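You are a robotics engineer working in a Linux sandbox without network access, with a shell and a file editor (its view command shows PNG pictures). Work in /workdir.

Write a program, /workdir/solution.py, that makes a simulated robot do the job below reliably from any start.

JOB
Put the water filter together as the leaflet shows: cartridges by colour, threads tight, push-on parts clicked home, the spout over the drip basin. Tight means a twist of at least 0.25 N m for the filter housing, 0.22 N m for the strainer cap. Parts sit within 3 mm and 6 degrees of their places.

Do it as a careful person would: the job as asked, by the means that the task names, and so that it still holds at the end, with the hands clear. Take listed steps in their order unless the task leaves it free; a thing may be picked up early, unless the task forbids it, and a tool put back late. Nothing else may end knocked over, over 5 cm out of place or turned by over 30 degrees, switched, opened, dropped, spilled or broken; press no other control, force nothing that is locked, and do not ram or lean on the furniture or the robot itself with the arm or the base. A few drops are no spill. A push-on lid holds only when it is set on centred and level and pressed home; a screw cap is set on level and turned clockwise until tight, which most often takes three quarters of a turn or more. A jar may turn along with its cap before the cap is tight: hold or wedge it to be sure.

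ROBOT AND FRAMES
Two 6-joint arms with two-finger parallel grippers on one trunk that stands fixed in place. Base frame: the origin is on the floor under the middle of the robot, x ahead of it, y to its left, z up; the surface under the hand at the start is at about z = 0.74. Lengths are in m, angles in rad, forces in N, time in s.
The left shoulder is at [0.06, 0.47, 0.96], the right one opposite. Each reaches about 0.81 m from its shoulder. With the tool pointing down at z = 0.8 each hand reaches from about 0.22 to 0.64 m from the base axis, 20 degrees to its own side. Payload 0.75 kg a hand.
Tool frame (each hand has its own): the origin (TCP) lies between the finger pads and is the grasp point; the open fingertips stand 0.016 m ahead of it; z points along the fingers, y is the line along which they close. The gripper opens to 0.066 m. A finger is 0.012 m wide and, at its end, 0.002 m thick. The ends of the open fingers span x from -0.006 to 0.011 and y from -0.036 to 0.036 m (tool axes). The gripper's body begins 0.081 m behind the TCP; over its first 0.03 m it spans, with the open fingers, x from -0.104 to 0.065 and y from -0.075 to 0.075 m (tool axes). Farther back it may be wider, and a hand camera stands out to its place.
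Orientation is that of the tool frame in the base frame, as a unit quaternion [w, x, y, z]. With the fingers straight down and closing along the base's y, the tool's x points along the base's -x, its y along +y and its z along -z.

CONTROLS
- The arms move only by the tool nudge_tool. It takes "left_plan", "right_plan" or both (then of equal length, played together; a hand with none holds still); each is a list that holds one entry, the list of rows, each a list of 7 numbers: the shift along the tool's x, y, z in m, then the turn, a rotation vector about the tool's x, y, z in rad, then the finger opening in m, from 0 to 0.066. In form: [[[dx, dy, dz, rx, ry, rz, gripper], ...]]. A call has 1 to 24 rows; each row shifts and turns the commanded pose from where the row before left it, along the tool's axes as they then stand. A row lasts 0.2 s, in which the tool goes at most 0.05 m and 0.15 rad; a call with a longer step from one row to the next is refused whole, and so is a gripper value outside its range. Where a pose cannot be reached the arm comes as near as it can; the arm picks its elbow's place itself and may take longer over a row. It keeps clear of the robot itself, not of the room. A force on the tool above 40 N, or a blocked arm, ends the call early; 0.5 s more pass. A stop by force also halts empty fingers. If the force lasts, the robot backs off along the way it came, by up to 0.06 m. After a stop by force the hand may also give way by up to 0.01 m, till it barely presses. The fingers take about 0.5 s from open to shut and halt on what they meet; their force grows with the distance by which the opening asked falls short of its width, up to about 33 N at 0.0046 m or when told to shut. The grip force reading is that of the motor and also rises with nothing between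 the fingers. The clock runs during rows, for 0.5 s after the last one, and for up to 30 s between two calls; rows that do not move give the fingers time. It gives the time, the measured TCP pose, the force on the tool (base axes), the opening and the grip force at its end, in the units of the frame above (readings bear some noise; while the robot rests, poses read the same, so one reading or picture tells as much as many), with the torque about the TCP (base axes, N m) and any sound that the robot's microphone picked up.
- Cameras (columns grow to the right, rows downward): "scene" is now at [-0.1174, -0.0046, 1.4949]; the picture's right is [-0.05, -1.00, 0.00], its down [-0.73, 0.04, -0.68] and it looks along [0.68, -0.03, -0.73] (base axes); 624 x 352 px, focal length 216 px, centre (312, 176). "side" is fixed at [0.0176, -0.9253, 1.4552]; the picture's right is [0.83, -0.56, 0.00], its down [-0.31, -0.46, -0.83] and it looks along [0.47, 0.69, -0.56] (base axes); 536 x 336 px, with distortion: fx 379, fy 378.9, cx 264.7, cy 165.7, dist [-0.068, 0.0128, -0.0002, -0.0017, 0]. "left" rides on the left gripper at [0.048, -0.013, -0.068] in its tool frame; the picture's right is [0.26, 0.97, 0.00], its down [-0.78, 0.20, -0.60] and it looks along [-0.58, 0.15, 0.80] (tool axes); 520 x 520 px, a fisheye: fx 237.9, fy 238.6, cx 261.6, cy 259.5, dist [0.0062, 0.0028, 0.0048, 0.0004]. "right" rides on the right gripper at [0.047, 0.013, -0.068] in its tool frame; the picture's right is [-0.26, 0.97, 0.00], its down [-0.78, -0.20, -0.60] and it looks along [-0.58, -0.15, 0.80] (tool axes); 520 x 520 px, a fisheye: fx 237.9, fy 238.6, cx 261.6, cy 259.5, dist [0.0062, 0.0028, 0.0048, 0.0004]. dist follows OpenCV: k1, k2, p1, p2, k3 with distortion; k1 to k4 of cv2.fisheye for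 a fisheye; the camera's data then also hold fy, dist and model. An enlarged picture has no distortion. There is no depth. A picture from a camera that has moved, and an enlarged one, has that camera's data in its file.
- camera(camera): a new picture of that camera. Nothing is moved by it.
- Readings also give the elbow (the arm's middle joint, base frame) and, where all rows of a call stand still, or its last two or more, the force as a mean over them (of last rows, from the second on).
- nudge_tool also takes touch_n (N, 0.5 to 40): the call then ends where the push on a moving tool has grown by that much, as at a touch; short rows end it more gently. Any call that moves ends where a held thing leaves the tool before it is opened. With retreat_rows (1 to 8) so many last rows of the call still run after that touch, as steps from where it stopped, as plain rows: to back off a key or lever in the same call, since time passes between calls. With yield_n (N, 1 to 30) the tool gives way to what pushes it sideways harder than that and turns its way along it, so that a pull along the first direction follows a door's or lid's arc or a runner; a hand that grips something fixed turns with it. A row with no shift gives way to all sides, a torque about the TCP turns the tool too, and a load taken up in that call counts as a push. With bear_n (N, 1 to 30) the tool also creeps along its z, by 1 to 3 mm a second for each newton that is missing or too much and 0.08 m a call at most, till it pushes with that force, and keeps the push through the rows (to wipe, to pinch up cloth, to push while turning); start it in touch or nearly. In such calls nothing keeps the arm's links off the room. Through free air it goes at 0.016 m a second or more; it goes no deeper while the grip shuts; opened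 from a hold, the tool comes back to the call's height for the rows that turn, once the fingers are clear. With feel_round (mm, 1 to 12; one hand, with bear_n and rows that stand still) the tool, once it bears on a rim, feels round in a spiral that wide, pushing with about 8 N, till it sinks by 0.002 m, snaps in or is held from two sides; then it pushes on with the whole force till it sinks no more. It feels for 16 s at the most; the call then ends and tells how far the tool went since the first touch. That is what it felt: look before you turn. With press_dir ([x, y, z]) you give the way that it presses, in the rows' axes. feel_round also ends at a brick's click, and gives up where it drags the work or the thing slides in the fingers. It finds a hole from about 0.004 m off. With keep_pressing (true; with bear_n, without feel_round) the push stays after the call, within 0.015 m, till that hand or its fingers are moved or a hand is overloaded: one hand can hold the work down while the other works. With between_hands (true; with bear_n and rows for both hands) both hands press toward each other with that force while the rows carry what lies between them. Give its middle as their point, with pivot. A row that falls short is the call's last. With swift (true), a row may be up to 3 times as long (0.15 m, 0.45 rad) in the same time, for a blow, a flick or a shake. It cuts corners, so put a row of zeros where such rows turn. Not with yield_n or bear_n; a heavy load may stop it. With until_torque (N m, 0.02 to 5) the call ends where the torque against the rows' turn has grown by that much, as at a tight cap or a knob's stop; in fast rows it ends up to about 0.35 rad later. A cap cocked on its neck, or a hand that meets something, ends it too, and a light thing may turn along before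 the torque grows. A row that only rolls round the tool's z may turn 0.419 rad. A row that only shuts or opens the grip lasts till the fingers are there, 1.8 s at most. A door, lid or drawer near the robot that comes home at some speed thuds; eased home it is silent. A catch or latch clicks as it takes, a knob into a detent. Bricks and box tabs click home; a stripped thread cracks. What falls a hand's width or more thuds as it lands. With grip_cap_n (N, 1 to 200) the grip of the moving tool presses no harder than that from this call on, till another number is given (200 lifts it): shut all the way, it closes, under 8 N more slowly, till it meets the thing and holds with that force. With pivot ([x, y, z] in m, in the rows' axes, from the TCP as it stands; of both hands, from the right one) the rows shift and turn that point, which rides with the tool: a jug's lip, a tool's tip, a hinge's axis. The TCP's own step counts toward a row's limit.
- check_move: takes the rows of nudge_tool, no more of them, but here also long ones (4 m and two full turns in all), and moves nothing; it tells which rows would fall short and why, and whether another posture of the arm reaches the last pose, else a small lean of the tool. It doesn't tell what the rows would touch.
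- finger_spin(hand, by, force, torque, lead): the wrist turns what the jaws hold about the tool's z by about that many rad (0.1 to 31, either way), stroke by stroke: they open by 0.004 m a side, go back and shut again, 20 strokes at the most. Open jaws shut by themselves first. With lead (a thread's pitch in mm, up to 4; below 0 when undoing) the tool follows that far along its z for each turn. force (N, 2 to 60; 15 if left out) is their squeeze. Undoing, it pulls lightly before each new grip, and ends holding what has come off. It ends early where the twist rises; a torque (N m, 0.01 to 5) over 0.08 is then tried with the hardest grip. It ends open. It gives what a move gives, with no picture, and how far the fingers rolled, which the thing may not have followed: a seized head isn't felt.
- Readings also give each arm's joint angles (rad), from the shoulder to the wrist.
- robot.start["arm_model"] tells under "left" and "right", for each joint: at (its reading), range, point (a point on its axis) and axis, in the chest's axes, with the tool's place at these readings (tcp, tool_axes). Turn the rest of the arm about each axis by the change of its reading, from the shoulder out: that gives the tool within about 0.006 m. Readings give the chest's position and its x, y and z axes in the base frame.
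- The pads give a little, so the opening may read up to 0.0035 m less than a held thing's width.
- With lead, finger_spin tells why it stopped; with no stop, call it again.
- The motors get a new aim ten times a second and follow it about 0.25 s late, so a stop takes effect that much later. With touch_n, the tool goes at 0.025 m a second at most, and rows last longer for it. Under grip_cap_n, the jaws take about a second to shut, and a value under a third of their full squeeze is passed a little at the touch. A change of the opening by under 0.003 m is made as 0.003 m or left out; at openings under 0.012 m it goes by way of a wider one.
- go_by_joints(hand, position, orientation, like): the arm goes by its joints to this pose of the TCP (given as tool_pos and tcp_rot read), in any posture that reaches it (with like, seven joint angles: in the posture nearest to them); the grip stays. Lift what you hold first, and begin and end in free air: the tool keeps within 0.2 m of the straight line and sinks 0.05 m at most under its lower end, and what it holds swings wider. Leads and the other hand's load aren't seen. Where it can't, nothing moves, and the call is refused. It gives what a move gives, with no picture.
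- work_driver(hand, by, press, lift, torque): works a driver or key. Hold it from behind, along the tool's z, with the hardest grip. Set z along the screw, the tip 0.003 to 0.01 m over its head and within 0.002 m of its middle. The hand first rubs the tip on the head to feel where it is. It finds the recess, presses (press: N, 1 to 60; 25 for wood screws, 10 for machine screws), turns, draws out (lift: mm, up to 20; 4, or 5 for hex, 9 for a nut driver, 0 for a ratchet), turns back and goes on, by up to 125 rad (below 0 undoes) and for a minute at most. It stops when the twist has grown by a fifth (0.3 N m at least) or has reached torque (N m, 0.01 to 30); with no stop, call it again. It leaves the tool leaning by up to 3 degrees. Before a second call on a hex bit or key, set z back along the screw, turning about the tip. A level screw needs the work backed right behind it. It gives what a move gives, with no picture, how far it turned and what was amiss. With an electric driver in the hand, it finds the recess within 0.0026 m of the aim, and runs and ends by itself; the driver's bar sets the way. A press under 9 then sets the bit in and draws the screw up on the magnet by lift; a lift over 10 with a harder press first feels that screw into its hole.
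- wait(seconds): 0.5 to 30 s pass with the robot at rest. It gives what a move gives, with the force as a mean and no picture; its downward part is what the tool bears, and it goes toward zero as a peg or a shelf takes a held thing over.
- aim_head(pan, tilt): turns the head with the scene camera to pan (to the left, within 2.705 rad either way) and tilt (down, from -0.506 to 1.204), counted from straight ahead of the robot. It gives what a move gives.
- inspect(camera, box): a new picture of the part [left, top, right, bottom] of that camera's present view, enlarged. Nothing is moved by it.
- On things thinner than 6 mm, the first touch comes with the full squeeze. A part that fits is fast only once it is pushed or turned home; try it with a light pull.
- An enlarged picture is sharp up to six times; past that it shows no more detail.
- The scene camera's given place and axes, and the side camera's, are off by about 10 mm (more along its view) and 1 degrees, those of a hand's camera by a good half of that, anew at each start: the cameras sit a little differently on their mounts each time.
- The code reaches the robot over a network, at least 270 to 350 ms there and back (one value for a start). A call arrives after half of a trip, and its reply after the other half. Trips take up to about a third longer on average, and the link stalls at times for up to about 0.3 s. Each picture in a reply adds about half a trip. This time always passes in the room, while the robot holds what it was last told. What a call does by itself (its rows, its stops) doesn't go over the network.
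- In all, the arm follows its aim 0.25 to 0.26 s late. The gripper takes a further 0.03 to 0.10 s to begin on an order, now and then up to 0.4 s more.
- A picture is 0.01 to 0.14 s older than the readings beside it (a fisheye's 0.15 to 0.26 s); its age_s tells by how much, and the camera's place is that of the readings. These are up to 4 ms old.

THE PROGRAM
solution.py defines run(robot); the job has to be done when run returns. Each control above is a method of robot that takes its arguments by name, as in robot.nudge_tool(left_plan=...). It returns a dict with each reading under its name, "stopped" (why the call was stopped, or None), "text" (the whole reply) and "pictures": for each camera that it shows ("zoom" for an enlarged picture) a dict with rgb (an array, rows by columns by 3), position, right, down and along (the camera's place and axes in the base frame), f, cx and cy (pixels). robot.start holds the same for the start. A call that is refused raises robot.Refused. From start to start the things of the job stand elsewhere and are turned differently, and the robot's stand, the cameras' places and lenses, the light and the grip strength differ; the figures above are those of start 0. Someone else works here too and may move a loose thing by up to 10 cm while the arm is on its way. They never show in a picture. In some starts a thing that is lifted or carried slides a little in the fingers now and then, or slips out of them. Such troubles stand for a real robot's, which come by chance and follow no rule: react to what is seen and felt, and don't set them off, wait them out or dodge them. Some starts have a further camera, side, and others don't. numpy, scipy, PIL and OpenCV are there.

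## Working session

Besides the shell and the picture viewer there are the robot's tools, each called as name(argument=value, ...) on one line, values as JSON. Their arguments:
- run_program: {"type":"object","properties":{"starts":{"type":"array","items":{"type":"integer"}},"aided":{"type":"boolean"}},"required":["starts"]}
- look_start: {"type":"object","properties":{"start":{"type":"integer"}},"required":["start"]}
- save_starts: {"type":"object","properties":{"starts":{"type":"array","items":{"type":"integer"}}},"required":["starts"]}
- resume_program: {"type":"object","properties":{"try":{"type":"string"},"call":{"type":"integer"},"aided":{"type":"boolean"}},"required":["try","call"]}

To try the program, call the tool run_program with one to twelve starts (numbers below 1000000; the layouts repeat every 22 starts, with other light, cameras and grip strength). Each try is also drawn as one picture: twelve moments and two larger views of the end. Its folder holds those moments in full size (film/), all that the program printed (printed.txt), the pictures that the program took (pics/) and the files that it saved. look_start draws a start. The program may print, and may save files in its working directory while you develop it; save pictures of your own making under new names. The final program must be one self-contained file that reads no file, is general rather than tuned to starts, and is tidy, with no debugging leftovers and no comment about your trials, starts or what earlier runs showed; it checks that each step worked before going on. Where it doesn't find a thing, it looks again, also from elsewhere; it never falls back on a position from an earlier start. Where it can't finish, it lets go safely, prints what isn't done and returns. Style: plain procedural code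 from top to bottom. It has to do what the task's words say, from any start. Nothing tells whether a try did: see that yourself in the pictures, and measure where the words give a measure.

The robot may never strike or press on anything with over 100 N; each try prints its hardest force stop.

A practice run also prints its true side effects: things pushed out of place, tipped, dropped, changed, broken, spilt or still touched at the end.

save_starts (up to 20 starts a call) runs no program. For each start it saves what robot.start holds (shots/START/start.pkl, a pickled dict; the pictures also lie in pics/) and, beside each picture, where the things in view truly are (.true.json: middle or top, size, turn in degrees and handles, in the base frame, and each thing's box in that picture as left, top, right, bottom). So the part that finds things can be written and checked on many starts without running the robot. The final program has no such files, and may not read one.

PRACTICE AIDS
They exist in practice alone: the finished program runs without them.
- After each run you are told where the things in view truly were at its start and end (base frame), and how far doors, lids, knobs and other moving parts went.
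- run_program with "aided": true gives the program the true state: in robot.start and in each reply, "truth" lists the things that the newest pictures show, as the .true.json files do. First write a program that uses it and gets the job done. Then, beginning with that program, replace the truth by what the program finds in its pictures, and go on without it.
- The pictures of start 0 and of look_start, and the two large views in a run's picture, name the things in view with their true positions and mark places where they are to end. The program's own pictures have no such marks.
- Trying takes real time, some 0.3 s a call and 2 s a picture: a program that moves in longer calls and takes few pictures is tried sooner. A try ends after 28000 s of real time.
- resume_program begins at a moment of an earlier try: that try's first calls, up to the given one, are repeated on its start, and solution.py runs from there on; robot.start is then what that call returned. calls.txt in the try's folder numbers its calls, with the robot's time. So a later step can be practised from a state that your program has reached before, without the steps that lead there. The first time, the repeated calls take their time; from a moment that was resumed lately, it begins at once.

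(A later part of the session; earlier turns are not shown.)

run_program(starts=[0,1,2,3,8], aided=true)

```text
start 0: the program ran to its end; ended at 587 s after 380 calls; force stops 0; side effects: none; picture: runs/016_start0/film.png
truly, at the start (base frame, m): seal ring middle [0.36, -0.266, 0.759], turned -89.0 degrees; sediment cartridge middle [0.466, 0.286, 0.784], turned -164.0 degrees; seal ring middle [0.362, -0.344, 0.759], turned -89.0 degrees; carbon cartridge middle [0.547, 0.435, 0.784], turned -25.0 degrees; seal ring middle [0.363, -0.422, 0.759], turned -89.0 degrees; membrane cartridge middle [0.427, 0.216, 0.784], turned 93.0 degrees; gauze strainer middle [0.359, -0.028, 0.756], turned 110.0 degrees; drip basin middle [0.522, -0.328, 0.75], turned 51.0 degrees; drip grid middle [0.55, -0.577, 0.75], turned -49.0 degrees; filter housing middle [0.668, 0.228, 0.769], turned 2.0 degrees; filter housing middle [0.801, 0.436, 0.769], turned 69.0 degrees; filter housing middle [0.375, 0.097, 0.769], turned -141.0 degrees; strainer cap middle [0.384, 0.298, 0.754], turned 160.0 degrees; inlet elbow middle [0.557, 0.224, 0.75], turned -24.0 degrees; tap knob middle [0.69, -0.135, 0.751], turned 136.0 degrees; swan-neck spout middle [0.672, -0.402, 0.835], turned -2.0 degrees
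truly, at the end (base frame, m): seal ring middle [0.559, 0.06, 0.776], turned -30.0 degrees; sediment cartridge middle [0.466, 0.286, 0.784], turned -164.0 degrees; seal ring middle [0.551, -0.109, 0.776], turned -12.0 degrees; carbon cartridge middle [0.547, 0.435, 0.784], turned -25.0 degrees; seal ring middle [0.366, -0.422, 0.759], turned -87.0 degrees; membrane cartridge middle [0.427, 0.216, 0.784], turned 93.0 degrees; gauze strainer middle [0.359, -0.028, 0.756], turned 110.0 degrees; drip basin middle [0.478, -0.201, 0.784], turned -2.0 degrees; drip grid middle [0.479, -0.201, 0.795], turned -2.0 degrees; filter housing middle [0.668, 0.228, 0.769], turned 2.0 degrees; filter housing middle [0.801, 0.436, 0.769], turned 69.0 degrees; filter housing middle [0.375, 0.097, 0.769], turned -141.0 degrees; strainer cap middle [0.384, 0.298, 0.754], turned 160.0 degrees; inlet elbow middle [0.557, 0.224, 0.75], turned -24.0 degrees; tap knob middle [0.69, -0.135, 0.751], turned 136.0 degrees; swan-neck spout middle [0.693, -0.325, 0.756], turned 42.0 degrees

start 1: the program ran to its end; ended at 903 s after 491 calls; force stops 2, the hardest at 40 N; side effects: none; picture: runs/016_start1/film.png
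truly, at the start (base frame, m): seal ring middle [0.459, -0.308, 0.759], turned -89.0 degrees; sediment cartridge middle [0.624, 0.27, 0.784], turned 176.0 degrees; seal ring middle [0.46, -0.386, 0.759], turned -89.0 degrees; carbon cartridge middle [0.519, 0.363, 0.784], turned 113.0 degrees; seal ring middle [0.461, -0.464, 0.759], turned -89.0 degrees; membrane cartridge middle [0.549, 0.167, 0.784], turned -169.0 degrees; gauze strainer middle [0.558, 0.26, 0.756], turned 71.0 degrees; drip basin middle [0.588, -0.352, 0.75], turned -87.0 degrees; drip grid middle [0.267, -0.248, 0.75], turned 167.0 degrees; filter housing middle [0.282, 0.119, 0.769], turned 99.0 degrees; filter housing middle [0.714, 0.446, 0.769], turned -141.0 degrees; filter housing middle [0.271, 0.303, 0.769], turned -76.0 degrees; strainer cap middle [0.309, -0.012, 0.754], turned -65.0 degrees; inlet elbow middle [0.677, 0.178, 0.75], turned 99.0 degrees; tap knob middle [0.57, -0.464, 0.751], turned 28.0 degrees; swan-neck spout middle [0.705, -0.397, 0.835], turned -15.0 degrees
truly, at the end (base frame, m): seal ring middle [0.459, -0.308, 0.759], turned -89.0 degrees; sediment cartridge middle [0.624, 0.27, 0.784], turned 176.0 degrees; seal ring middle [0.46, -0.386, 0.759], turned -89.0 degrees; carbon cartridge middle [0.519, 0.363, 0.784], turned 113.0 degrees; seal ring middle [0.461, -0.464, 0.759], turned -89.0 degrees; membrane cartridge middle [0.549, 0.167, 0.784], turned -169.0 degrees; gauze strainer middle [0.457, 0.016, 0.79], turned 49.0 degrees; drip basin middle [0.588, -0.352, 0.75], turned -87.0 degrees; drip grid middle [0.267, -0.248, 0.75], turned 167.0 degrees; filter housing middle [0.282, 0.119, 0.769], turned 99.0 degrees; filter housing middle [0.714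, 0.446, 0.769], turned -141.0 degrees; filter housing middle [0.271, 0.303, 0.769], turned -76.0 degrees; strainer cap middle [0.457, 0.016, 0.797], turned -129.0 degrees; inlet elbow middle [0.677, 0.178, 0.75], turned 99.0 degrees; tap knob middle [0.477, -0.102, 0.785], turned 67.0 degrees; swan-neck spout middle [0.705, -0.397, 0.835], turned -15.0 degrees

start 2: the program ran to its end; ended at 1084 s after 580 calls; force stops 8, the hardest at 43 N; side effects: wf base is still touched; picture: runs/016_start2/film.png
truly, at the start (base frame, m): seal ring middle [0.466, -0.36, 0.759], turned -83.0 degrees; sediment cartridge middle [0.461, 0.169, 0.784], turned -165.0 degrees; seal ring middle [0.475, -0.438, 0.759], turned -83.0 degrees; carbon cartridge middle [0.615, 0.352, 0.784], turned -97.0 degrees; seal ring middle [0.484, -0.515, 0.759], turned -83.0 degrees; membrane cartridge middle [0.625, 0.15, 0.784], turned -110.0 degrees; gauze strainer middle [0.471, 0.23, 0.756], turned -125.0 degrees; drip basin middle [0.601, -0.4, 0.75], turned -106.0 degrees; drip grid middle [0.48, -0.678, 0.75], turned 153.0 degrees; filter housing middle [0.751, 0.396, 0.769], turned 178.0 degrees; filter housing middle [0.299, 0.174, 0.769], turned -35.0 degrees; filter housing middle [0.727, 0.275, 0.769], turned -53.0 degrees; strainer cap middle [0.39, 0.044, 0.754], turned 128.0 degrees; inlet elbow middle [0.719, 0.178, 0.75], turned 98.0 degrees; tap knob middle [0.32, -0.372, 0.751], turned 108.0 degrees; swan-neck spout middle [0.698, -0.408, 0.835], turned -2.0 degrees
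truly, at the end (base frame, m): seal ring middle [0.411, -0.18, 0.78], turned -64.0 degrees; sediment cartridge middle [0.461, 0.169, 0.784], turned -165.0 degrees; seal ring middle [0.474, -0.439, 0.759], turned -83.0 degrees; carbon cartridge middle [0.409, -0.181, 0.837], turned -168.0 degrees; seal ring middle [0.483, -0.517, 0.759], turned -83.0 degrees; membrane cartridge middle [0.625, 0.15, 0.784], turned -110.0 degrees; drip basin middle [0.601, -0.4, 0.75], turned -106.0 degrees; drip grid middle [0.48, -0.678, 0.75], turned 153.0 degrees; filter housing middle [0.409, -0.181, 0.847], turned 53.0 degrees; filter housing middle [0.639, -0.038, 0.769], turned 6.0 degrees; filter housing middle [0.727, 0.275, 0.769], turned -53.0 degrees; strainer cap middle [0.39, 0.044, 0.754], turned 128.0 degrees; inlet elbow middle [0.719, 0.178, 0.75], turned 98.0 degrees; tap knob middle [0.32, -0.372, 0.751], turned 108.0 degrees; swan-neck spout middle [0.698, -0.408, 0.835], turned -2.0 degrees; simmer ring middle [0.31, 0.78, 0.756], turned -90.0 degrees

start 3: the program ran to its end; ended at 847 s after 548 calls; force stops 0; side effects: none; picture: runs/016_start3/film.png
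truly, at the start (base frame, m): seal ring middle [0.411, -0.27, 0.759], turned -76.0 degrees; sediment cartridge middle [0.55, 0.274, 0.784], turned 157.0 degrees; seal ring middle [0.43, -0.346, 0.759], turned -76.0 degrees; carbon cartridge middle [0.625, 0.35, 0.784], turned -113.0 degrees; seal ring middle [0.448, -0.422, 0.759], turned -76.0 degrees; membrane cartridge middle [0.439, 0.263, 0.784], turned -28.0 degrees; gauze strainer middle [0.516, 0.335, 0.756], turned -102.0 degrees; drip basin middle [0.593, -0.346, 0.75], turned -97.0 degrees; drip grid middle [0.592, -0.249, 0.75], turned -71.0 degrees; filter housing middle [0.334, 0.231, 0.769], turned -104.0 degrees; filter housing middle [0.489, 0.454, 0.769], turned -82.0 degrees; filter housing middle [0.396, 0.402, 0.769], turned -107.0 degrees; strainer cap middle [0.389, -0.059, 0.754], turned 96.0 degrees; inlet elbow middle [0.685, 0.413, 0.75], turned -56.0 degrees; tap knob middle [0.734, -0.447, 0.751], turned 155.0 degrees; swan-neck spout middle [0.689, -0.336, 0.835], turned 9.0 degrees
truly, at the end (base frame, m): seal ring middle [0.56, 0.114, 0.776], turned -9.0 degrees; sediment cartridge middle [0.559, 0.115, 0.833], turned 140.0 degrees; seal ring middle [0.43, -0.346, 0.759], turned -76.0 degrees; carbon cartridge middle [0.625, 0.35, 0.784], turned -113.0 degrees; seal ring middle [0.449, -0.422, 0.759], turned -76.0 degrees; membrane cartridge middle [0.439, 0.263, 0.784], turned -28.0 degrees; gauze strainer middle [0.516, 0.335, 0.756], turned -102.0 degrees; drip basin middle [0.49, -0.15, 0.784], turned -179.0 degrees; drip grid middle [0.49, -0.149, 0.795], turned -89.0 degrees; filter housing middle [0.334, 0.231, 0.769], turned -104.0 degrees; filter housing middle [0.489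, 0.454, 0.769], turned -82.0 degrees; filter housing middle [0.396, 0.402, 0.769], turned -107.0 degrees; strainer cap middle [0.389, -0.059, 0.754], turned 96.0 degrees; inlet elbow middle [0.685, 0.413, 0.75], turned -56.0 degrees; tap knob middle [0.473, -0.055, 0.785], turned -160.0 degrees; swan-neck spout middle [0.562, -0.633, 0.749], turned -90.0 degrees

start 8: the program ran to its end; ended at 865 s after 556 calls; force stops 0; side effects: none; picture: runs/016_start8/film.png
truly, at the start (base frame, m): seal ring middle [0.438, -0.31, 0.759], turned -114.0 degrees; sediment cartridge middle [0.574, 0.299, 0.784], turned -91.0 degrees; seal ring middle [0.406, -0.381, 0.759], turned -114.0 degrees; carbon cartridge middle [0.463, 0.459, 0.784], turned 112.0 degrees; seal ring middle [0.374, -0.452, 0.759], turned -114.0 degrees; membrane cartridge middle [0.575, 0.241, 0.784], turned 107.0 degrees; gauze strainer middle [0.336, 0.219, 0.756], turned -169.0 degrees; drip basin middle [0.556, -0.279, 0.75], turned -82.0 degrees; drip grid middle [0.755, -0.499, 0.75], turned 84.0 degrees; filter housing middle [0.667, 0.164, 0.769], turned 89.0 degrees; filter housing middle [0.653, 0.478, 0.769], turned 127.0 degrees; filter housing middle [0.557, 0.404, 0.769], turned -61.0 degrees; strainer cap middle [0.505, 0.235, 0.754], turned 78.0 degrees; inlet elbow middle [0.394, 0.331, 0.75], turned -79.0 degrees; tap knob middle [0.292, -0.059, 0.751], turned -2.0 degrees; swan-neck spout middle [0.67, -0.359, 0.835], turned 4.0 degrees
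truly, at the end (base frame, m): seal ring middle [0.559, -0.055, 0.776], turned -35.0 degrees; sediment cartridge middle [0.574, 0.299, 0.784], turned -91.0 degrees; seal ring middle [0.406, -0.381, 0.759], turned -114.0 degrees; carbon cartridge middle [0.463, 0.459, 0.784], turned 112.0 degrees; seal ring middle [0.374, -0.452, 0.759], turned -114.0 degrees; membrane cartridge middle [0.558, -0.056, 0.833], turned 1.0 degrees; gauze strainer middle [0.336, 0.219, 0.756], turned -169.0 degrees; drip basin middle [0.488, -0.15, 0.784], turned -90.0 degrees; drip grid middle [0.755, -0.499, 0.75], turned 84.0 degrees; filter housing middle [0.667, 0.164, 0.769], turned 89.0 degrees; filter housing middle [0.653, 0.478, 0.769], turned 127.0 degrees; filter housing middle [0.557, 0.404, 0.769], turned -61.0 degrees; strainer cap middle [0.505, 0.235, 0.754], turned 78.0 degrees; inlet elbow middle [0.394, 0.331, 0.75], turned -79.0 degrees; tap knob middle [0.472, -0.055, 0.785], turned -22.0 degrees; swan-neck spout middle [0.531, -0.151, 0.854], turned -90.0 degrees
```

```bash
cd /workdir && for s in 0 1; do echo "#### $s"; cut -c1-230 runs/016_start$s/log.txt; done
```

```text
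#### 0
base True [ 0.549  -0.0271  0.774 ] -0.25574595212873863
left True 8 rms [0.2 0.1 0.2 0.2 0.2 0.2] off [-0.2 -0.2  0.4 -0.4 -0.2  0.6] stand [-7.1 -3.   0.6]
right True 8 rms [0.3 0.7 0.4 0.3 0.2 0.2] off [ 0.1  0.3 -0.2  0.3  0.7 -3.6] stand [ -8.  -11.6   1.6]
parts 16
[45 103s] plan_grip ring (352.4 -273.3 759.0) right w58 0/-33 via (270.0 -90.0)
[52 121s] take True gap 27.5 true 356 -266 800 t1 y-87
[58] lower 3.1 of 0 4:1.7 3:1.6 3:1.3 3:1.3 Fz 10 true 280 -80 745 t1 y-68
[61 136s] plan_grip ring (269.0 -88.3 742.0) left w58 22/-20 via None
[74 165s] take True gap 28.1 true 285 -82 780 t0 y-68
   see_grip UNSEEN(0.0 0.0 0.0)
[78 172s] line_up 22/0 seen (-0.4 -0.8 0.6)
   see_grip (-3.5 0.5 1.2)
[84 178s] line_up 22/0 seen (-0.1 -1.0 0.5)
[102] lower 0.4 of 15 27:1.0 27:1.0 25:0.6 25:0.5 25:1.9 24:0.5 24:0.4 17:2.8 15:1.4 12:1.0 11:1.3 9:1.2 5:2.0 2:0.4 1:0.8 1:0.2 0:0.3 0:1.2 Fz 8 true 560 65 776 t0 y-28
[107 208s] seated True (0.9 -0.5 0.3) turn 19.6 true 560 64 776 t0 y-28
[107 208s] mount_part ring True =====
[107 208s] plan_grip ring (354.4 -351.3 759.0) right w58 14/-61 via None
[119 235s] take True gap 27.7 true 362 -345 800 t0 y-88
   see_grip UNSEEN(0.0 0.0 0.0)
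   see_grip UNSEEN(0.0 0.0 0.0)
   see_grip UNSEEN(0.0 0.0 0.0)
[129 247s] line_up 15/4 seen (0.2 -0.1 1.0)
[132 251s] line_up 15/4 seen (0.3 -0.5 1.3)
[144] lower 2.1 of 15 25:1.1 24:1.1 23:0.6 19:1.6 16:1.1 13:1.7 11:0.4 9:0.5 5:1.0 2:0.6 2:1.0 2:1.0 Fz 7 true 559 -105 779 t6 y-10
[149 273s] seated True (-0.9 -0.1 -0.2) turn 9.8 true 558 -105 776 t0 y-10
[149 273s] mount_part ring True =====
[149 273s] plan_grip basin (514.4 -335.3 750.0) right w58 0/-16 via None
[157 286s] take True gap 56.8 true 519 -328 788 t1 y51
[163 293s] line_up 0/136 seen (1.4 -1.5 0.8)
[174] lower -0.4 of 4 13:1.1 12:0.8 11:1.3 10:1.9 6:1.0 3:0.4 3:0.4 1:1.1 -0:0.9 -0:0.7 -0:0.8 Fz 7 true 490 -199 784 t1 y0
[179 313s] seated True (0.4 0.9 -0.0) turn -0.1 true 490 -199 784 t0 y0
[179 313s] mount_part basin True =====
[179 313s] plan_grip grid (542.4 -584.3 750.0) right w12 0/13 via None
[186 327s] take True gap 10.5 true 549 -577 788 t0 y-49
[190 334s] line_up 0/0 seen (0.6 -0.2 0.1)
[200] lower 8.8 of 9 22:1.4 20:1.3 20:0.4 16:0.5 14:0.9 11:0.7 10:0.2 10:0.7 9:0.5 9:0.2 Fz 8 true 489 -198 804 t1 y-1
[206 353s] line_up 0/18 seen (0.6 -0.3 -0.0)
[214] lower 9.6 of 9 19:1.0 19:2.1 16:1.0 14:1.3 11:1.4 10:0.9 10:1.9 10:2.7 Fz 4 true 492 -198 805 t0 y0
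[217 366s] line_up 0/101 seen (0.7 -0.4 -0.3)
[232] lower 1.1 of 9 21:2.7 18:0.9 17:0.3 16:0.2 16:0.5 12:0.3 11:1.6 9:0.4 7:0.3 6:0.5 1:2.0 2:0.6 1:0.7 1:0.5 1:0.5 Fz 9 true 491 -199 795 t0 y0
[237 391s] seated True (0.9 0.0 0.4) turn -0.0 true 491 -199 795 t0 y0
[237 391s] mount_part grid True =====
[237 391s] plan_grip spout (666.0 -365.7 756.2) right w10 30/-6 via None
[244 406s] take True gap 10.2 true 682 -402 877 t3 y8
   see_grip (-1.1 -9.4 1.6)(2.9 3.7 -6.0)
   see_grip (-0.5 0.2 -5.9)(-0.4 -1.2 -2.8)
[253 417s] line_up 32/-53 seen (-0.0 -0.8 1.9)
[270] lower -3.1 of 18 29:0.6 28:2.3 28:1.4 27:0.2 25:0.7 21:1.0 17:2.2 15:1.4 15:3.2 13:0.3 13:0.6 10:0.4 0:0.8 -1:0.7 -2:0.7 -3:0.7 -3:0.7 Fz 5 true 556 -233 857 t3 y-27
[275 444s] seated False (0.7 0.8 0.6) turn -61.2 true 556 -239 854 t4 y-29
[275 444s] plan_grip spout (566.5 -207.5 775.6) right w10 27/-49 via None
[283 458s] take True gap 10.0 true 559 -243 861 t4 y-18
   see_grip (1.1 -0.7 -3.6)(0.3 4.6 -0.4)
[293 469s] line_up 34/-57 seen (0.0 0.0 0.0)
[300] lower 20.5 of 18 26:2.0 26:0.4 25:1.7 22:0.1 21:0.4 21:1.6 21:2.2 Fz 6 true 564 -234 876 t2 y-19
[303 479s] line_up 35/-57 seen (0.0 0.0 0.0)
[312] lower 20.9 of 18 29:1.5 29:1.3 28:1.1 27:0.9 25:0.7 23:0.6 22:0.9 21:0.6 21:0.2 Fz 5 true 563 -234 876 t2 y-20
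[315 493s] line_up 35/-60 seen (0.0 0.0 0.0)
[316] lower 31.2 of 18 31:2.9 Fz -2 true 565 -233 886 t1 y-19
[325 502s] line_up 36/-57 seen (-3.3 -4.2 -2.1)
[354] lower 5.6 of 18 31:1.0 29:0.9 29:0.5 26:0.2 26:0.4 25:0.3 24:0.7 23:1.1 23:1.1 23:1.6 23:1.7 23:1.5 23:1.6 23:1.2 23:1.3 23:1.4 23:1.4 23:1.4 23:1.7 23:1.7 23:1.1 20:0.9 18:0.7 15:0.5 15:0.8 15:1.3 14:0.7 9:0.8 6:2.0 Fz 20 t
[359 544s] seated False None true 693 -325 756 t84 y42
find again
[364 555s] plan_grip spout (628.8 -269.4 786.8) right w10 44/64 via None
[367 561s] locate FAILED
[367 561s] take False gap 65.6 true 693 -325 756 t84 y42
find again
[372 571s] plan_grip spout (628.8 -269.4 786.8) right w10 44/64 via None
[375 577s] locate FAILED
[375 577s] take False gap 65.6 true 693 -325 756 t84 y42
find again
[380 586s] mount_part spout False =====
#### 1
base True [ 0.5542 -0.0151  0.774 ] 0.010902138492163557
left True 8 rms [0.2 0.3 0.4 0.4 0.2 0.2] off [ 0.1 -0.1 -0.1 -1.9  1.4  1. ] stand [ 1.8 11.5  2. ]
right True 8 rms [0.2 0.3 0.3 0.3 0.1 0.2] off [ 0.2  0.2 -0.6  0.9 -0.8 -0.1] stand [-7.6 -0.5  1. ]
parts 16
[45 103s] plan_grip gauze (555.1 265.5 756.0) left w16 14/-6 via None
[52 118s] take True gap 15.0 true 559 261 794 t0 y72
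   see_grip (0.4 0.5 -2.2)
[59 128s] line_up 15/0 seen (0.2 0.8 -0.2)
[71] lower 4.5 of 22 33:1.8 32:1.5 28:2.0 27:1.2 27:0.9 22:2.5 22:1.0 21:0.5 19:0.7 17:0.8 5:1.6 5:1.6 Fz 8 true 474 4 796 t3 y52
[76 150s] seated True (-0.4 -0.7 -0.1) turn -50.2 true 473 5 790 t0 y54
[76 150s] mount_part gauze True =====
[76 150s] plan_grip cap (306.1 -6.5 754.0) right w35 22/22 via None
[89 179s] take True gap 33.9 true 309 -11 794 t1 y-65
[95 187s] line_up 22/0 seen (-0.5 -0.4 -0.3)
[106] lower 1.3 of 7 13:2.6 13:0.4 11:1.4 11:2.7 8:0.9 7:0.2 5:0.4 3:0.1 1:0.3 1:0.4 1:0.4 Fz 7 true 473 5 803 t0 y-103
[111 208s] seated True (0.2 0.1 0.1) turn 100.3 true 473 5 803 t0 y-103
[111 208s] widest_swing left w35 n18 29/67..29/-69 0.4s
   [157] nudge_tool stopped=stopped in row 6 (left hand): the torque grew by the amount asked; the commanded pose is now the measured one  
   [161] nudge_tool stopped=stopped in row 3 (left hand): the held thing left the tool; the commanded pose is now the measured one  
   [165] nudge_tool stopped=stopped in row 9 (left hand): the held thing left the tool; the commanded pose is now the measured one  
   [169] nudge_tool stopped=stopped in row 7 (left hand): the held thing left the tool; the commanded pose is now the measured one  
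   [173] nudge_tool stopped=stopped in row 4 (left hand): the held thing left the tool; the commanded pose is now the measured one  
   [177] nudge_tool stopped=stopped in row 4 (left hand): the held thing left the tool; the commanded pose is now the measured one  
   [181] nudge_tool stopped=stopped in row 8 (left hand): the held thing left the tool; the commanded pose is now the measured one  
   [185] nudge_tool stopped=stopped in row 4 (left hand): the held thing left the tool; the commanded pose is now the measured one  
   [189] nudge_tool stopped=stopped in row 6 (left hand): the held thing left the tool; the commanded pose is now the measured one  
   [193] nudge_tool stopped=stopped in row 4 (left hand): the held thing left the tool; the commanded pose is now the measured one  
   [197] nudge_tool stopped=stopped in row 7 (left hand): the held thing left the tool; the commanded pose is now the measured one  
[202 436s] screw_tight False Mz 14 16 14 15 7 17 13 25 22 -16 9 -2 2 -9 -12 -1 -5 -8 -8 -3 true 457 7 797 t0 y-125
[202 436s] plan_grip cap (467.6 10.1 803.0) left w35 22/-1 via None
[205 441s] locate FAILED
[205 441s] take False gap 66.0 true 457 7 797 t0 y-125
find again
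[211 453s] plan_grip cap (454.1 12.5 797.0) left w35 22/24 via None
[220 472s] take True gap 33.1 true 451 16 797 t0 y-125
   [221] nudge_tool stopped=stopped in row 3 (left hand): the force on the tool passed its limit at 40 N (the readings are from after the   
   see_grip (0.6 0.3 -0.1)(-0.1 -7.0 0.2)
   [224] nudge_tool stopped=stopped in row 19 (left hand): the held thing left the tool; the commanded pose is now the measured one  
   see_grip UNSEEN(0.0 0.0 0.0)
[226 480s] line_up NONE
find again
[232 493s] plan_grip cap (454.1 25.5 797.0) left w35 22/-1 via None
[240 511s] take True gap 33.1 true 450 28 797 t0 y-130
   [241] nudge_tool stopped=stopped in row 3 (left hand): the force on the tool passed its limit at 40 N (the readings are from after the   
[250 523s] line_up 18/-1 seen (-7.0 1.5 10.6)
[254] lower -3.5 of 7 2:2.1 -1:1.9 -1:0.5 -3:0.8 Fz -22 true 467 6 809 t4 y-128
[260 534s] seated True (-0.9 1.4 -2.8) turn 131.3 true 464 8 797 t0 y-128
[260 534s] widest_swing left w35 n18 29/67..29/-69 0.4s
   [266] nudge_tool stopped=stopped in row 13 (left hand): the held thing left the tool; the commanded pose is now the measured one  
[271 562s] screw_tight False Mz -5 true 457 16 797 t0 y-129
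[271 562s] plan_grip cap (467.6 10.1 803.0) left w35 22/-1 via None
[274 567s] locate FAILED
[274 567s] take False gap 65.7 true 457 16 797 t0 y-129
find again
[280 580s] mount_part cap False =====
[280 580s] plan_grip knob (567.1 -458.5 751.0) right w32 7/6 via None
[288 594s] take True gap 30.4 true 572 -465 793 t0 y27
[294 602s] line_up 7/6 seen (0.0 0.0 0.0)
[300] lower 14.3 of 12 23:1.4 19:2.0 15:2.2 15:3.3 15:0.2 14:0.3 Fz 2 true 472 -105 800 t0 y69
[303 613s] line_up 7/10 seen (0.0 0.0 0.0)
[317] lower 0.3 of 12 23:3.1 22:0.9 20:1.6 18:0.9 16:0.9 16:1.5 12:1.9 11:1.0 9:1.5 5:2.5 4:3.0 2:0.4 0:0.8 0:0.7 Fz 2 true 473 -105 786 t1 y69
[322 638s] seated True (2.0 -1.5 -1.0) turn -70.2 true 475 -106 785 t0 y69
[322 638s] pressing_pose right 14/3
[330 654s] push 20 F (-0.9 -1.0 19.9) moved (0.5 0.4 0.1) clicks 0
[332 659s] push 28 F (-5.1 -4.4 29.1) moved (0.5 0.1 0.1) clicks 0
[334 664s] push 33 F (4.4 3.0 34.8) moved (0.4 -0.3 0.1) clicks 0
[336 668s] press_home False true 477 -103 785 t0 y69
[336 668s] plan_grip knob (469.6 -102.1 785.0) right w32 7/8 via None
[344 681s] take True gap 30.3 true 476 -104 825 t0 y69
[353 689s] line_up 6/7 seen (0.0 0.0 0.0)
[370] lower 0.1 of 12 22:1.3 22:2.8 21:0.9 20:1.0 19:0.5 12:5.2 11:0.5 10:2.4 10:1.8 4:3.8 2:0.5 1:0.7 -0:0.5 -0:1.5 -0:2.5 0:2.3 0:2.2 Fz 4 true 473 -103 785 t1 y69
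[375 718s] seated True (1.1 2.2 -0.3) turn -70.0 true 474 -102 785 t0 y69
[375 718s] pressing_pose right 14/2
[382 732s] push 20 F (-0.8 -0.6 23.0) moved (0.5 0.1 0.1) clicks 0
[384 737s] push 28 F (1.6 2.0 26.9) moved (0.1 -0.2 0.1) clicks 0
[386 743s] push 33 F (-4.3 -4.3 32.2) moved (-0.2 -1.4 -0.4) clicks 0
[388 746s] press_home False true 477 -100 785 t0 y68
[388 746s] plan_grip knob (468.7 -98.5 785.7) right w32 7/7 via None
[395 758s] take True gap 30.2 true 478 -99 823 t0 y67
[401 763s] line_up 7/8 seen (0.0 0.0 0.0)
[413] lower -0.3 of 12 23:0.4 18:2.3 16:1.6 13:0.2 10:0.3 7:0.4 7:0.7 4:2.2 1:1.0 -0:0.5 -0:1.0 -0:1.6 Fz 8 true 473 -104 785 t0 y67
[418 785s] seated True (2.7 -1.9 -0.7) turn -70.1 true 476 -107 785 t0 y67
[418 785s] pressing_pose right 14/3
[425 799s] push 20 F (3.4 4.0 23.0) moved (0.5 0.3 -0.1) clicks 0
[427 804s] push 28 F (0.5 -0.4 29.8) moved (0.2 -0.6 -0.2) clicks 0
[429 809s] push 33 F (1.8 0.7 33.1) moved (-0.2 -0.8 -0.3) clicks 0
[431 813s] press_home False true 478 -104 785 t0 y67
[431 813s] plan_grip knob (470.3 -102.5 785.3) right w32 7/8 via None
[441 828s] take True gap 30.2 true 478 -109 823 t0 y67
[444 831s] line_up 6/6 seen (0.0 0.0 0.0)
[454] lower 6.8 of 12 22:0.9 18:1.4 17:0.3 15:0.5 13:0.4 13:2.3 12:1.8 9:1.9 8:0.9 7:0.4 Fz 3 true 472 -105 792 t0 y67
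[457 847s] line_up 7/5 seen (0.0 0.0 0.0)
[473] lower 0.2 of 12 24:2.8 21:1.1 21:0.5 19:0.4 18:0.5 17:0.6 15:1.6 11:1.3 9:1.9 8:1.6 5:0.8 4:2.0 2:0.5 1:0.4 1:0.4 0:1.3 Fz 4 true 473 -104 785 t1 y67
[478 874s] seated True (2.3 0.1 -0.4) turn -70.1 true 475 -105 785 t0 y67
[478 874s] pressing_pose right 14/2
[485 889s] push 20 F (-1.2 0.1 21.8) moved (0.5 0.3 0.1) clicks 0
[487 894s] push 28 F (1.3 0.5 28.8) moved (-0.1 -0.7 -0.1) clicks 0
[489 898s] push 33 F (2.4 2.5 31.6) moved (0.9 0.0 -0.3) clicks 0
[491 902s] press_home False true 477 -102 785 t0 y67
[491 902s] mount_part knob False =====
```

```bash
cd /workdir && for s in 2; do echo "#### $s"; cut -c1-230 runs/016_start$s/log.txt; done
```

```text
#### 2
base True [ 0.5521 -0.0752  0.774 ] 0.023705948544419507
left True 8 rms [0.2 0.1 0.3 0.2 0.3 0.2] off [-0.2  0.2  0.1  0.3  1.8  0.4] stand [-1.2 -4.   2.5]
right True 8 rms [0.2 0.6 0.2 0.3 0.3 0.1] off [-0.2  0.4 -0.2  1.3  1.2 -1.1] stand [ -2.7 -10.    3. ]
parts 16
[45 102s] plan_grip ring (464.1 -367.0 759.0) right w58 22/-47 via None
[55 121s] take True gap 27.3 true 466 -363 800 t1 y-85
   see_grip UNSEEN(0.0 0.0 0.0)
   see_grip UNSEEN(0.0 0.0 0.0)
   see_grip UNSEEN(0.0 0.0 0.0)
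[66 134s] line_up 22/2 seen (-0.1 -0.3 1.5)
[69 138s] line_up 22/1 seen (-0.4 -0.1 1.0)
[81] lower 3.8 of 15 25:1.5 26:2.2 20:1.1 19:1.7 16:0.3 16:1.2 13:1.5 12:0.8 10:0.8 6:1.3 4:1.0 4:0.8 Fz 4 true 559 -69 780 t2 y-13
[86 159s] seated True (-0.2 0.7 0.2) turn 9.6 true 559 -69 776 t0 y-13
[86 159s] mount_part ring True =====
[86 159s] plan_grip carbon (613.1 345.0 784.0) left w35 45/75 via None
[98 185s] take True gap 33.1 true 613 353 818 t0 y-97
[108 200s] line_up 44/-1 seen (-0.8 -0.2 0.4)
[123] lower 0.8 of 20 29:0.1 27:0.4 28:1.9 23:1.4 19:0.9 20:0.7 15:0.8 11:0.6 1:0.2 1:0.7 1:0.8 1:1.3 1:0.8 1:0.3 1:0.4 Fz 3 true 559 -70 833 t0 y149
[128 225s] seated True (0.6 0.1 0.3) turn -150.4 true 560 -70 833 t0 y149
[128 225s] mount_part carbon True =====
[128 225s] pressing_pose right 29/-1
[138 252s] push 20 F (0.1 -0.3 21.8) moved (-1.2 -1.3 -1.1) clicks 0
[140 257s] push 28 F (7.1 5.4 26.4) moved (0.3 0.0 -1.7) clicks 0
[142 262s] push 33 F (7.4 5.7 33.5) moved (-0.5 -0.2 -0.8) clicks 0
[144 265s] press_home False true 559 -70 833 t0 y149
[144 265s] plan_grip housing (749.1 389.0 769.0) left w38 30/5 via None
[154 287s] take True gap 36.7 true 752 399 805 t91 y167
   see_grip (-2.1 0.7 0.1)
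[161 301s] line_up 59/-22 seen (-0.4 -0.4 -1.0)
[164 306s] line_up 60/-22 seen (-1.3 0.5 -0.6)
[167] lower 8.0 of 2 8:2.3 5:2.2 8:4.3 Fz 2 true 562 -73 859 t1 y110
[173 315s] line_up 59/-22 seen (-1.1 0.8 -0.3)
[174] lower 17.4 of 2 17:1.3 Fz 2 true 562 -71 868 t1 y110
[180 321s] line_up 60/-21 seen (-1.0 0.5 -0.6)
[190] lower 0.5 of 2 10:1.3 10:1.5 7:0.5 8:1.4 4:1.1 2:1.5 1:2.4 1:2.6 1:2.2 1:1.9 Fz 7 true 560 -70 852 t0 y111
[195 340s] seated True (-0.4 1.1 1.5) turn 69.5 true 561 -70 852 t0 y111
[195 340s] widest_swing right w38 n16 45/63..45/-57 0.2s
   [242] nudge_tool stopped=stopped in row 4 (right hand): the torque grew by the amount asked; the commanded pose is now the measured one  
   [246] nudge_tool stopped=stopped in row 3 (right hand): the held thing left the tool; the commanded pose is now the measured one  
   [250] nudge_tool stopped=stopped in row 3 (right hand): the held thing left the tool; the commanded pose is now the measured one  
   [254] nudge_tool stopped=stopped in row 3 (right hand): the held thing left the tool; the commanded pose is now the measured one  
   [258] nudge_tool stopped=stopped in row 3 (right hand): the held thing left the tool; the commanded pose is now the measured one  
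   [262] nudge_tool stopped=stopped in row 3 (right hand): the held thing left the tool; the commanded pose is now the measured one  
   [266] nudge_tool stopped=stopped in row 3 (right hand): the held thing left the tool; the commanded pose is now the measured one  
   [270] nudge_tool stopped=stopped in row 4 (right hand): the held thing left the tool; the commanded pose is now the measured one  
   [274] nudge_tool stopped=stopped in row 3 (right hand): the held thing left the tool; the commanded pose is now the measured one  
   [278] nudge_tool stopped=stopped in row 4 (right hand): the held thing left the tool; the commanded pose is now the measured one  
   [282] nudge_tool stopped=stopped in row 3 (right hand): the held thing left the tool; the commanded pose is now the measured one  
   [286] nudge_tool stopped=stopped in row 3 (right hand): the held thing left the tool; the commanded pose is now the measured one  
   [290] nudge_tool stopped=stopped in row 3 (right hand): the held thing left the tool; the commanded pose is now the measured one  
   [294] nudge_tool stopped=stopped in row 3 (right hand): the held thing left the tool; the commanded pose is now the measured one  
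   [298] nudge_tool stopped=stopped in row 3 (right hand): the held thing left the tool; the commanded pose is now the measured one  
   [302] nudge_tool stopped=stopped in row 3 (right hand): the held thing left the tool; the commanded pose is now the measured one  
   [306] nudge_tool stopped=stopped in row 3 (right hand): the held thing left the tool; the commanded pose is now the measured one  
   [310] nudge_tool stopped=stopped in row 3 (right hand): the held thing left the tool; the commanded pose is now the measured one  
[315 583s] screw_tight False Mz 20 14 17 12 19 13 10 9 8 -42 -5 3 -6 -3 -2 -7 -7 -2 1 -6 -4 -6 -10 -2 -5 -1 -9 true 560 -70 843 t0 y105
[315 583s] plan_grip housing (552.1 -75.2 852.0) right w38 45/21 via None
   [324] nudge_tool stopped=stopped in row 14 (right hand): the arm was blocked; the commanded pose is now the measured one  
[324 599s] take True gap 37.4 true 541 -75 843 t0 y107
   [325] nudge_tool stopped=stopped in row 4 (right hand): the force on the tool passed its limit at 40 N (the readings are from after the  
   see_grip (-6.8 -3.7 9.2)(1.3 -9.0 -3.1)
   see_grip (-10.4 -2.4 6.5)(1.8 -12.2 -3.8)
[330 608s] line_up NONE
   [332] nudge_tool stopped=stopped in row 5 (right hand): the arm was blocked; the commanded pose is now the measured one  
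   see_grip (-12.0 2.3 5.3)(-2.2 -13.0 2.0)
   [334] nudge_tool stopped=stopped in row 9 (right hand): the force on the tool passed its limit at 43 N (the readings are from after the  
   see_grip (-6.2 -4.1 5.4)(3.7 -6.7 -1.3)
[359] lower -4.5 of 0 34:0.5 33:1.1 31:2.0 30:2.5 29:0.9 24:3.0 23:0.7 21:3.3 19:1.0 17:3.0 14:1.7 13:0.9 11:2.3 10:3.7 8:2.6 7:1.0 4:0.8 4:1.6 2:1.1 -2:2.4 -2:2.2 -4:1.6 Fz 2 true 299 174 769 t90 y-35
[363 663s] plan_grip housing (302.4 -26.4 805.0) right w38 45/89 via None
[366 669s] locate FAILED
[366 669s] take False gap 65.9 true 523 -70 843 t0 y86
find again
[372 682s] plan_grip housing (297.1 167.0 769.0) left w38 30/-165 via None
[381 700s] take True gap 36.7 true 297 174 807 t90 y-42
   see_grip (0.0 1.8 -3.7)(-0.2 5.9 0.8)
   see_grip (1.2 0.0 -2.3)
   see_grip UNSEEN(0.0 0.0 0.0)
[392 719s] line_up 68/-21 seen (0.0 0.0 0.0)
   [393] nudge_tool stopped=stopped in row 16 (left hand): the force on the tool passed its limit at 41 N (the readings are from after the  
   see_grip UNSEEN(0.0 0.0 0.0)
   see_grip UNSEEN(0.0 0.0 0.0)
   see_grip UNSEEN(0.0 0.0 0.0)
[402 740s] line_up 75/-20 seen (0.0 0.0 0.0)
   [403] nudge_tool stopped=stopped in row 2 (left hand): the force on the tool passed its limit at 43 N (the readings are from after the   
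[403] lower 122.9 of 2 123:27.8 Fz 2 true 523 -70 843 t0 y86
   see_grip UNSEEN(0.0 0.0 0.0)
   see_grip UNSEEN(0.0 0.0 0.0)
   see_grip UNSEEN(0.0 0.0 0.0)
[414 761s] line_up 65/-22 seen (0.0 0.0 0.0)
[415] lower 7.5 of 2 7:23.2 Fz 2 true 523 -70 843 t0 y86
   see_grip UNSEEN(0.0 0.0 0.0)
   see_grip UNSEEN(0.0 0.0 0.0)
   see_grip UNSEEN(0.0 0.0 0.0)
[425 774s] line_up 66/-22 seen (0.0 0.0 0.0)
[427] lower 17.5 of 2 16:22.4 18:21.6 Fz 0 true 523 -70 843 t0 y86
   see_grip UNSEEN(0.0 0.0 0.0)
   see_grip UNSEEN(0.0 0.0 0.0)
   see_grip UNSEEN(0.0 0.0 0.0)
[437 790s] line_up 66/-22 seen (0.0 0.0 0.0)
   [440] nudge_tool stopped=stopped in row 4 (left hand): the arm was blocked; the commanded pose is now the measured one  
   [445] nudge_tool stopped=stopped in row 5 (left hand): the arm was blocked; the commanded pose is now the measured one  
   [450] nudge_tool stopped=stopped in row 5 (left hand): the arm was blocked; the commanded pose is now the measured one  
[453] lower 6.0 of 2 13:23.9 12:22.6 13:23.3 11:24.7 11:25.1 11:23.9 11:22.8 11:24.1 9:25.4 8:24.3 8:23.4 8:23.1 8:24.1 6:24.9 6:24.0 6:24.0 Fz 1 true 523 -70 843 t0 y87
   see_grip UNSEEN(0.0 0.0 0.0)
   see_grip UNSEEN(0.0 0.0 0.0)
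   see_grip UNSEEN(0.0 0.0 0.0)
[463 841s] line_up 66/-21 seen (0.0 0.0 0.0)
   [466] nudge_tool stopped=stopped in row 8 (left hand): the arm was blocked; the commanded pose is now the measured one  
   [471] nudge_tool stopped=stopped in row 8 (left hand): the arm was blocked; the commanded pose is now the measured one  
   [476] nudge_tool stopped=stopped in row 8 (left hand): the arm was blocked; the commanded pose is now the measured one  
   [481] nudge_tool stopped=stopped in row 8 (left hand): the arm was blocked; the commanded pose is now the measured one  
   [486] nudge_tool stopped=stopped in row 9 (left hand): the arm was blocked; the commanded pose is now the measured one  
[488] lower 5.9 of 2 17:20.5 17:20.1 16:21.9 15:22.5 14:21.3 14:20.9 14:20.6 14:21.6 13:22.2 13:21.7 13:20.8 13:19.6 11:21.6 10:22.1 10:21.9 10:20.6 9:20.0 10:21.9 8:22.4 7:21.9 6:21.3 6:22.0 6:22.2 6:23.3 6:21.3 Fz 1 true 523 -70
   see_grip UNSEEN(0.0 0.0 0.0)
   see_grip UNSEEN(0.0 0.0 0.0)
   see_grip UNSEEN(0.0 0.0 0.0)
[498 916s] line_up 66/-22 seen (0.0 0.0 0.0)
   [501] nudge_tool stopped=stopped in row 8 (left hand): the arm was blocked; the commanded pose is now the measured one  
   [506] nudge_tool stopped=stopped in row 8 (left hand): the arm was blocked; the commanded pose is now the measured one  
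   [511] nudge_tool stopped=stopped in row 7 (left hand): the arm was blocked; the commanded pose is now the measured one  
   [516] nudge_tool stopped=stopped in row 7 (left hand): the arm was blocked; the commanded pose is now the measured one  
[519] lower 4.7 of 2 18:21.7 17:21.7 17:22.6 13:23.0 13:22.7 13:22.2 13:22.1 13:23.1 11:24.2 11:22.5 10:22.9 10:22.0 10:23.5 7:24.8 7:23.4 7:22.3 7:22.2 7:23.2 5:24.5 5:23.8 5:22.7 Fz 3 true 522 -70 843 t0 y91
[525 976s] seated False None true 522 -70 843 t0 y91
find again
[531 989s] plan_grip housing (520.1 -77.0 843.0) right w38 45/30 via None
[541 1008s] take True gap 36.7 true 517 -73 843 t0 y91
   [542] nudge_tool stopped=stopped in row 6 (right hand): the force on the tool passed its limit at 40 N (the readings are from after the  
   see_grip (-1.2 -5.3 1.7)(2.0 -3.9 -5.3)
   see_grip UNSEEN(0.0 0.0 0.0)
   see_grip UNSEEN(0.0 0.0 0.0)
[551 1024s] line_up 38/26 seen (0.0 0.0 0.0)
   see_grip (-3.1 -1.5 7.5)(0.5 -8.2 -1.5)
   see_grip (-6.8 0.2 4.4)(-0.1 -8.2 0.1)
   see_grip (-7.8 0.3 3.7)(-0.1 -8.7 0.1)
[560 1036s] line_up NONE
   [562] nudge_tool stopped=stopped in row 3 (right hand): the force on the tool passed its limit at 40 N (the readings are from after the  
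   see_grip (-3.0 -2.1 2.1)(1.8 -3.6 -1.1)
   [565] nudge_tool stopped=stopped in row 5 (right hand): the force on the tool passed its limit at 40 N (the readings are from after the  
   [567] nudge_tool stopped=stopped in row 10 (right hand): the force on the tool passed its limit at 40 N (the readings are from after th  
[567] lower 74.0 of 0 74:134.0 Fz -7 true 395 -181 876 t8 y54
[571 1064s] plan_grip housing (391.0 -187.4 805.0) right w38 45/89 via None
[574 1070s] locate FAILED
[574 1070s] take False gap 65.9 true 408 -181 850 t2 y53
find again
[580 1083s] mount_part housing False =====
```

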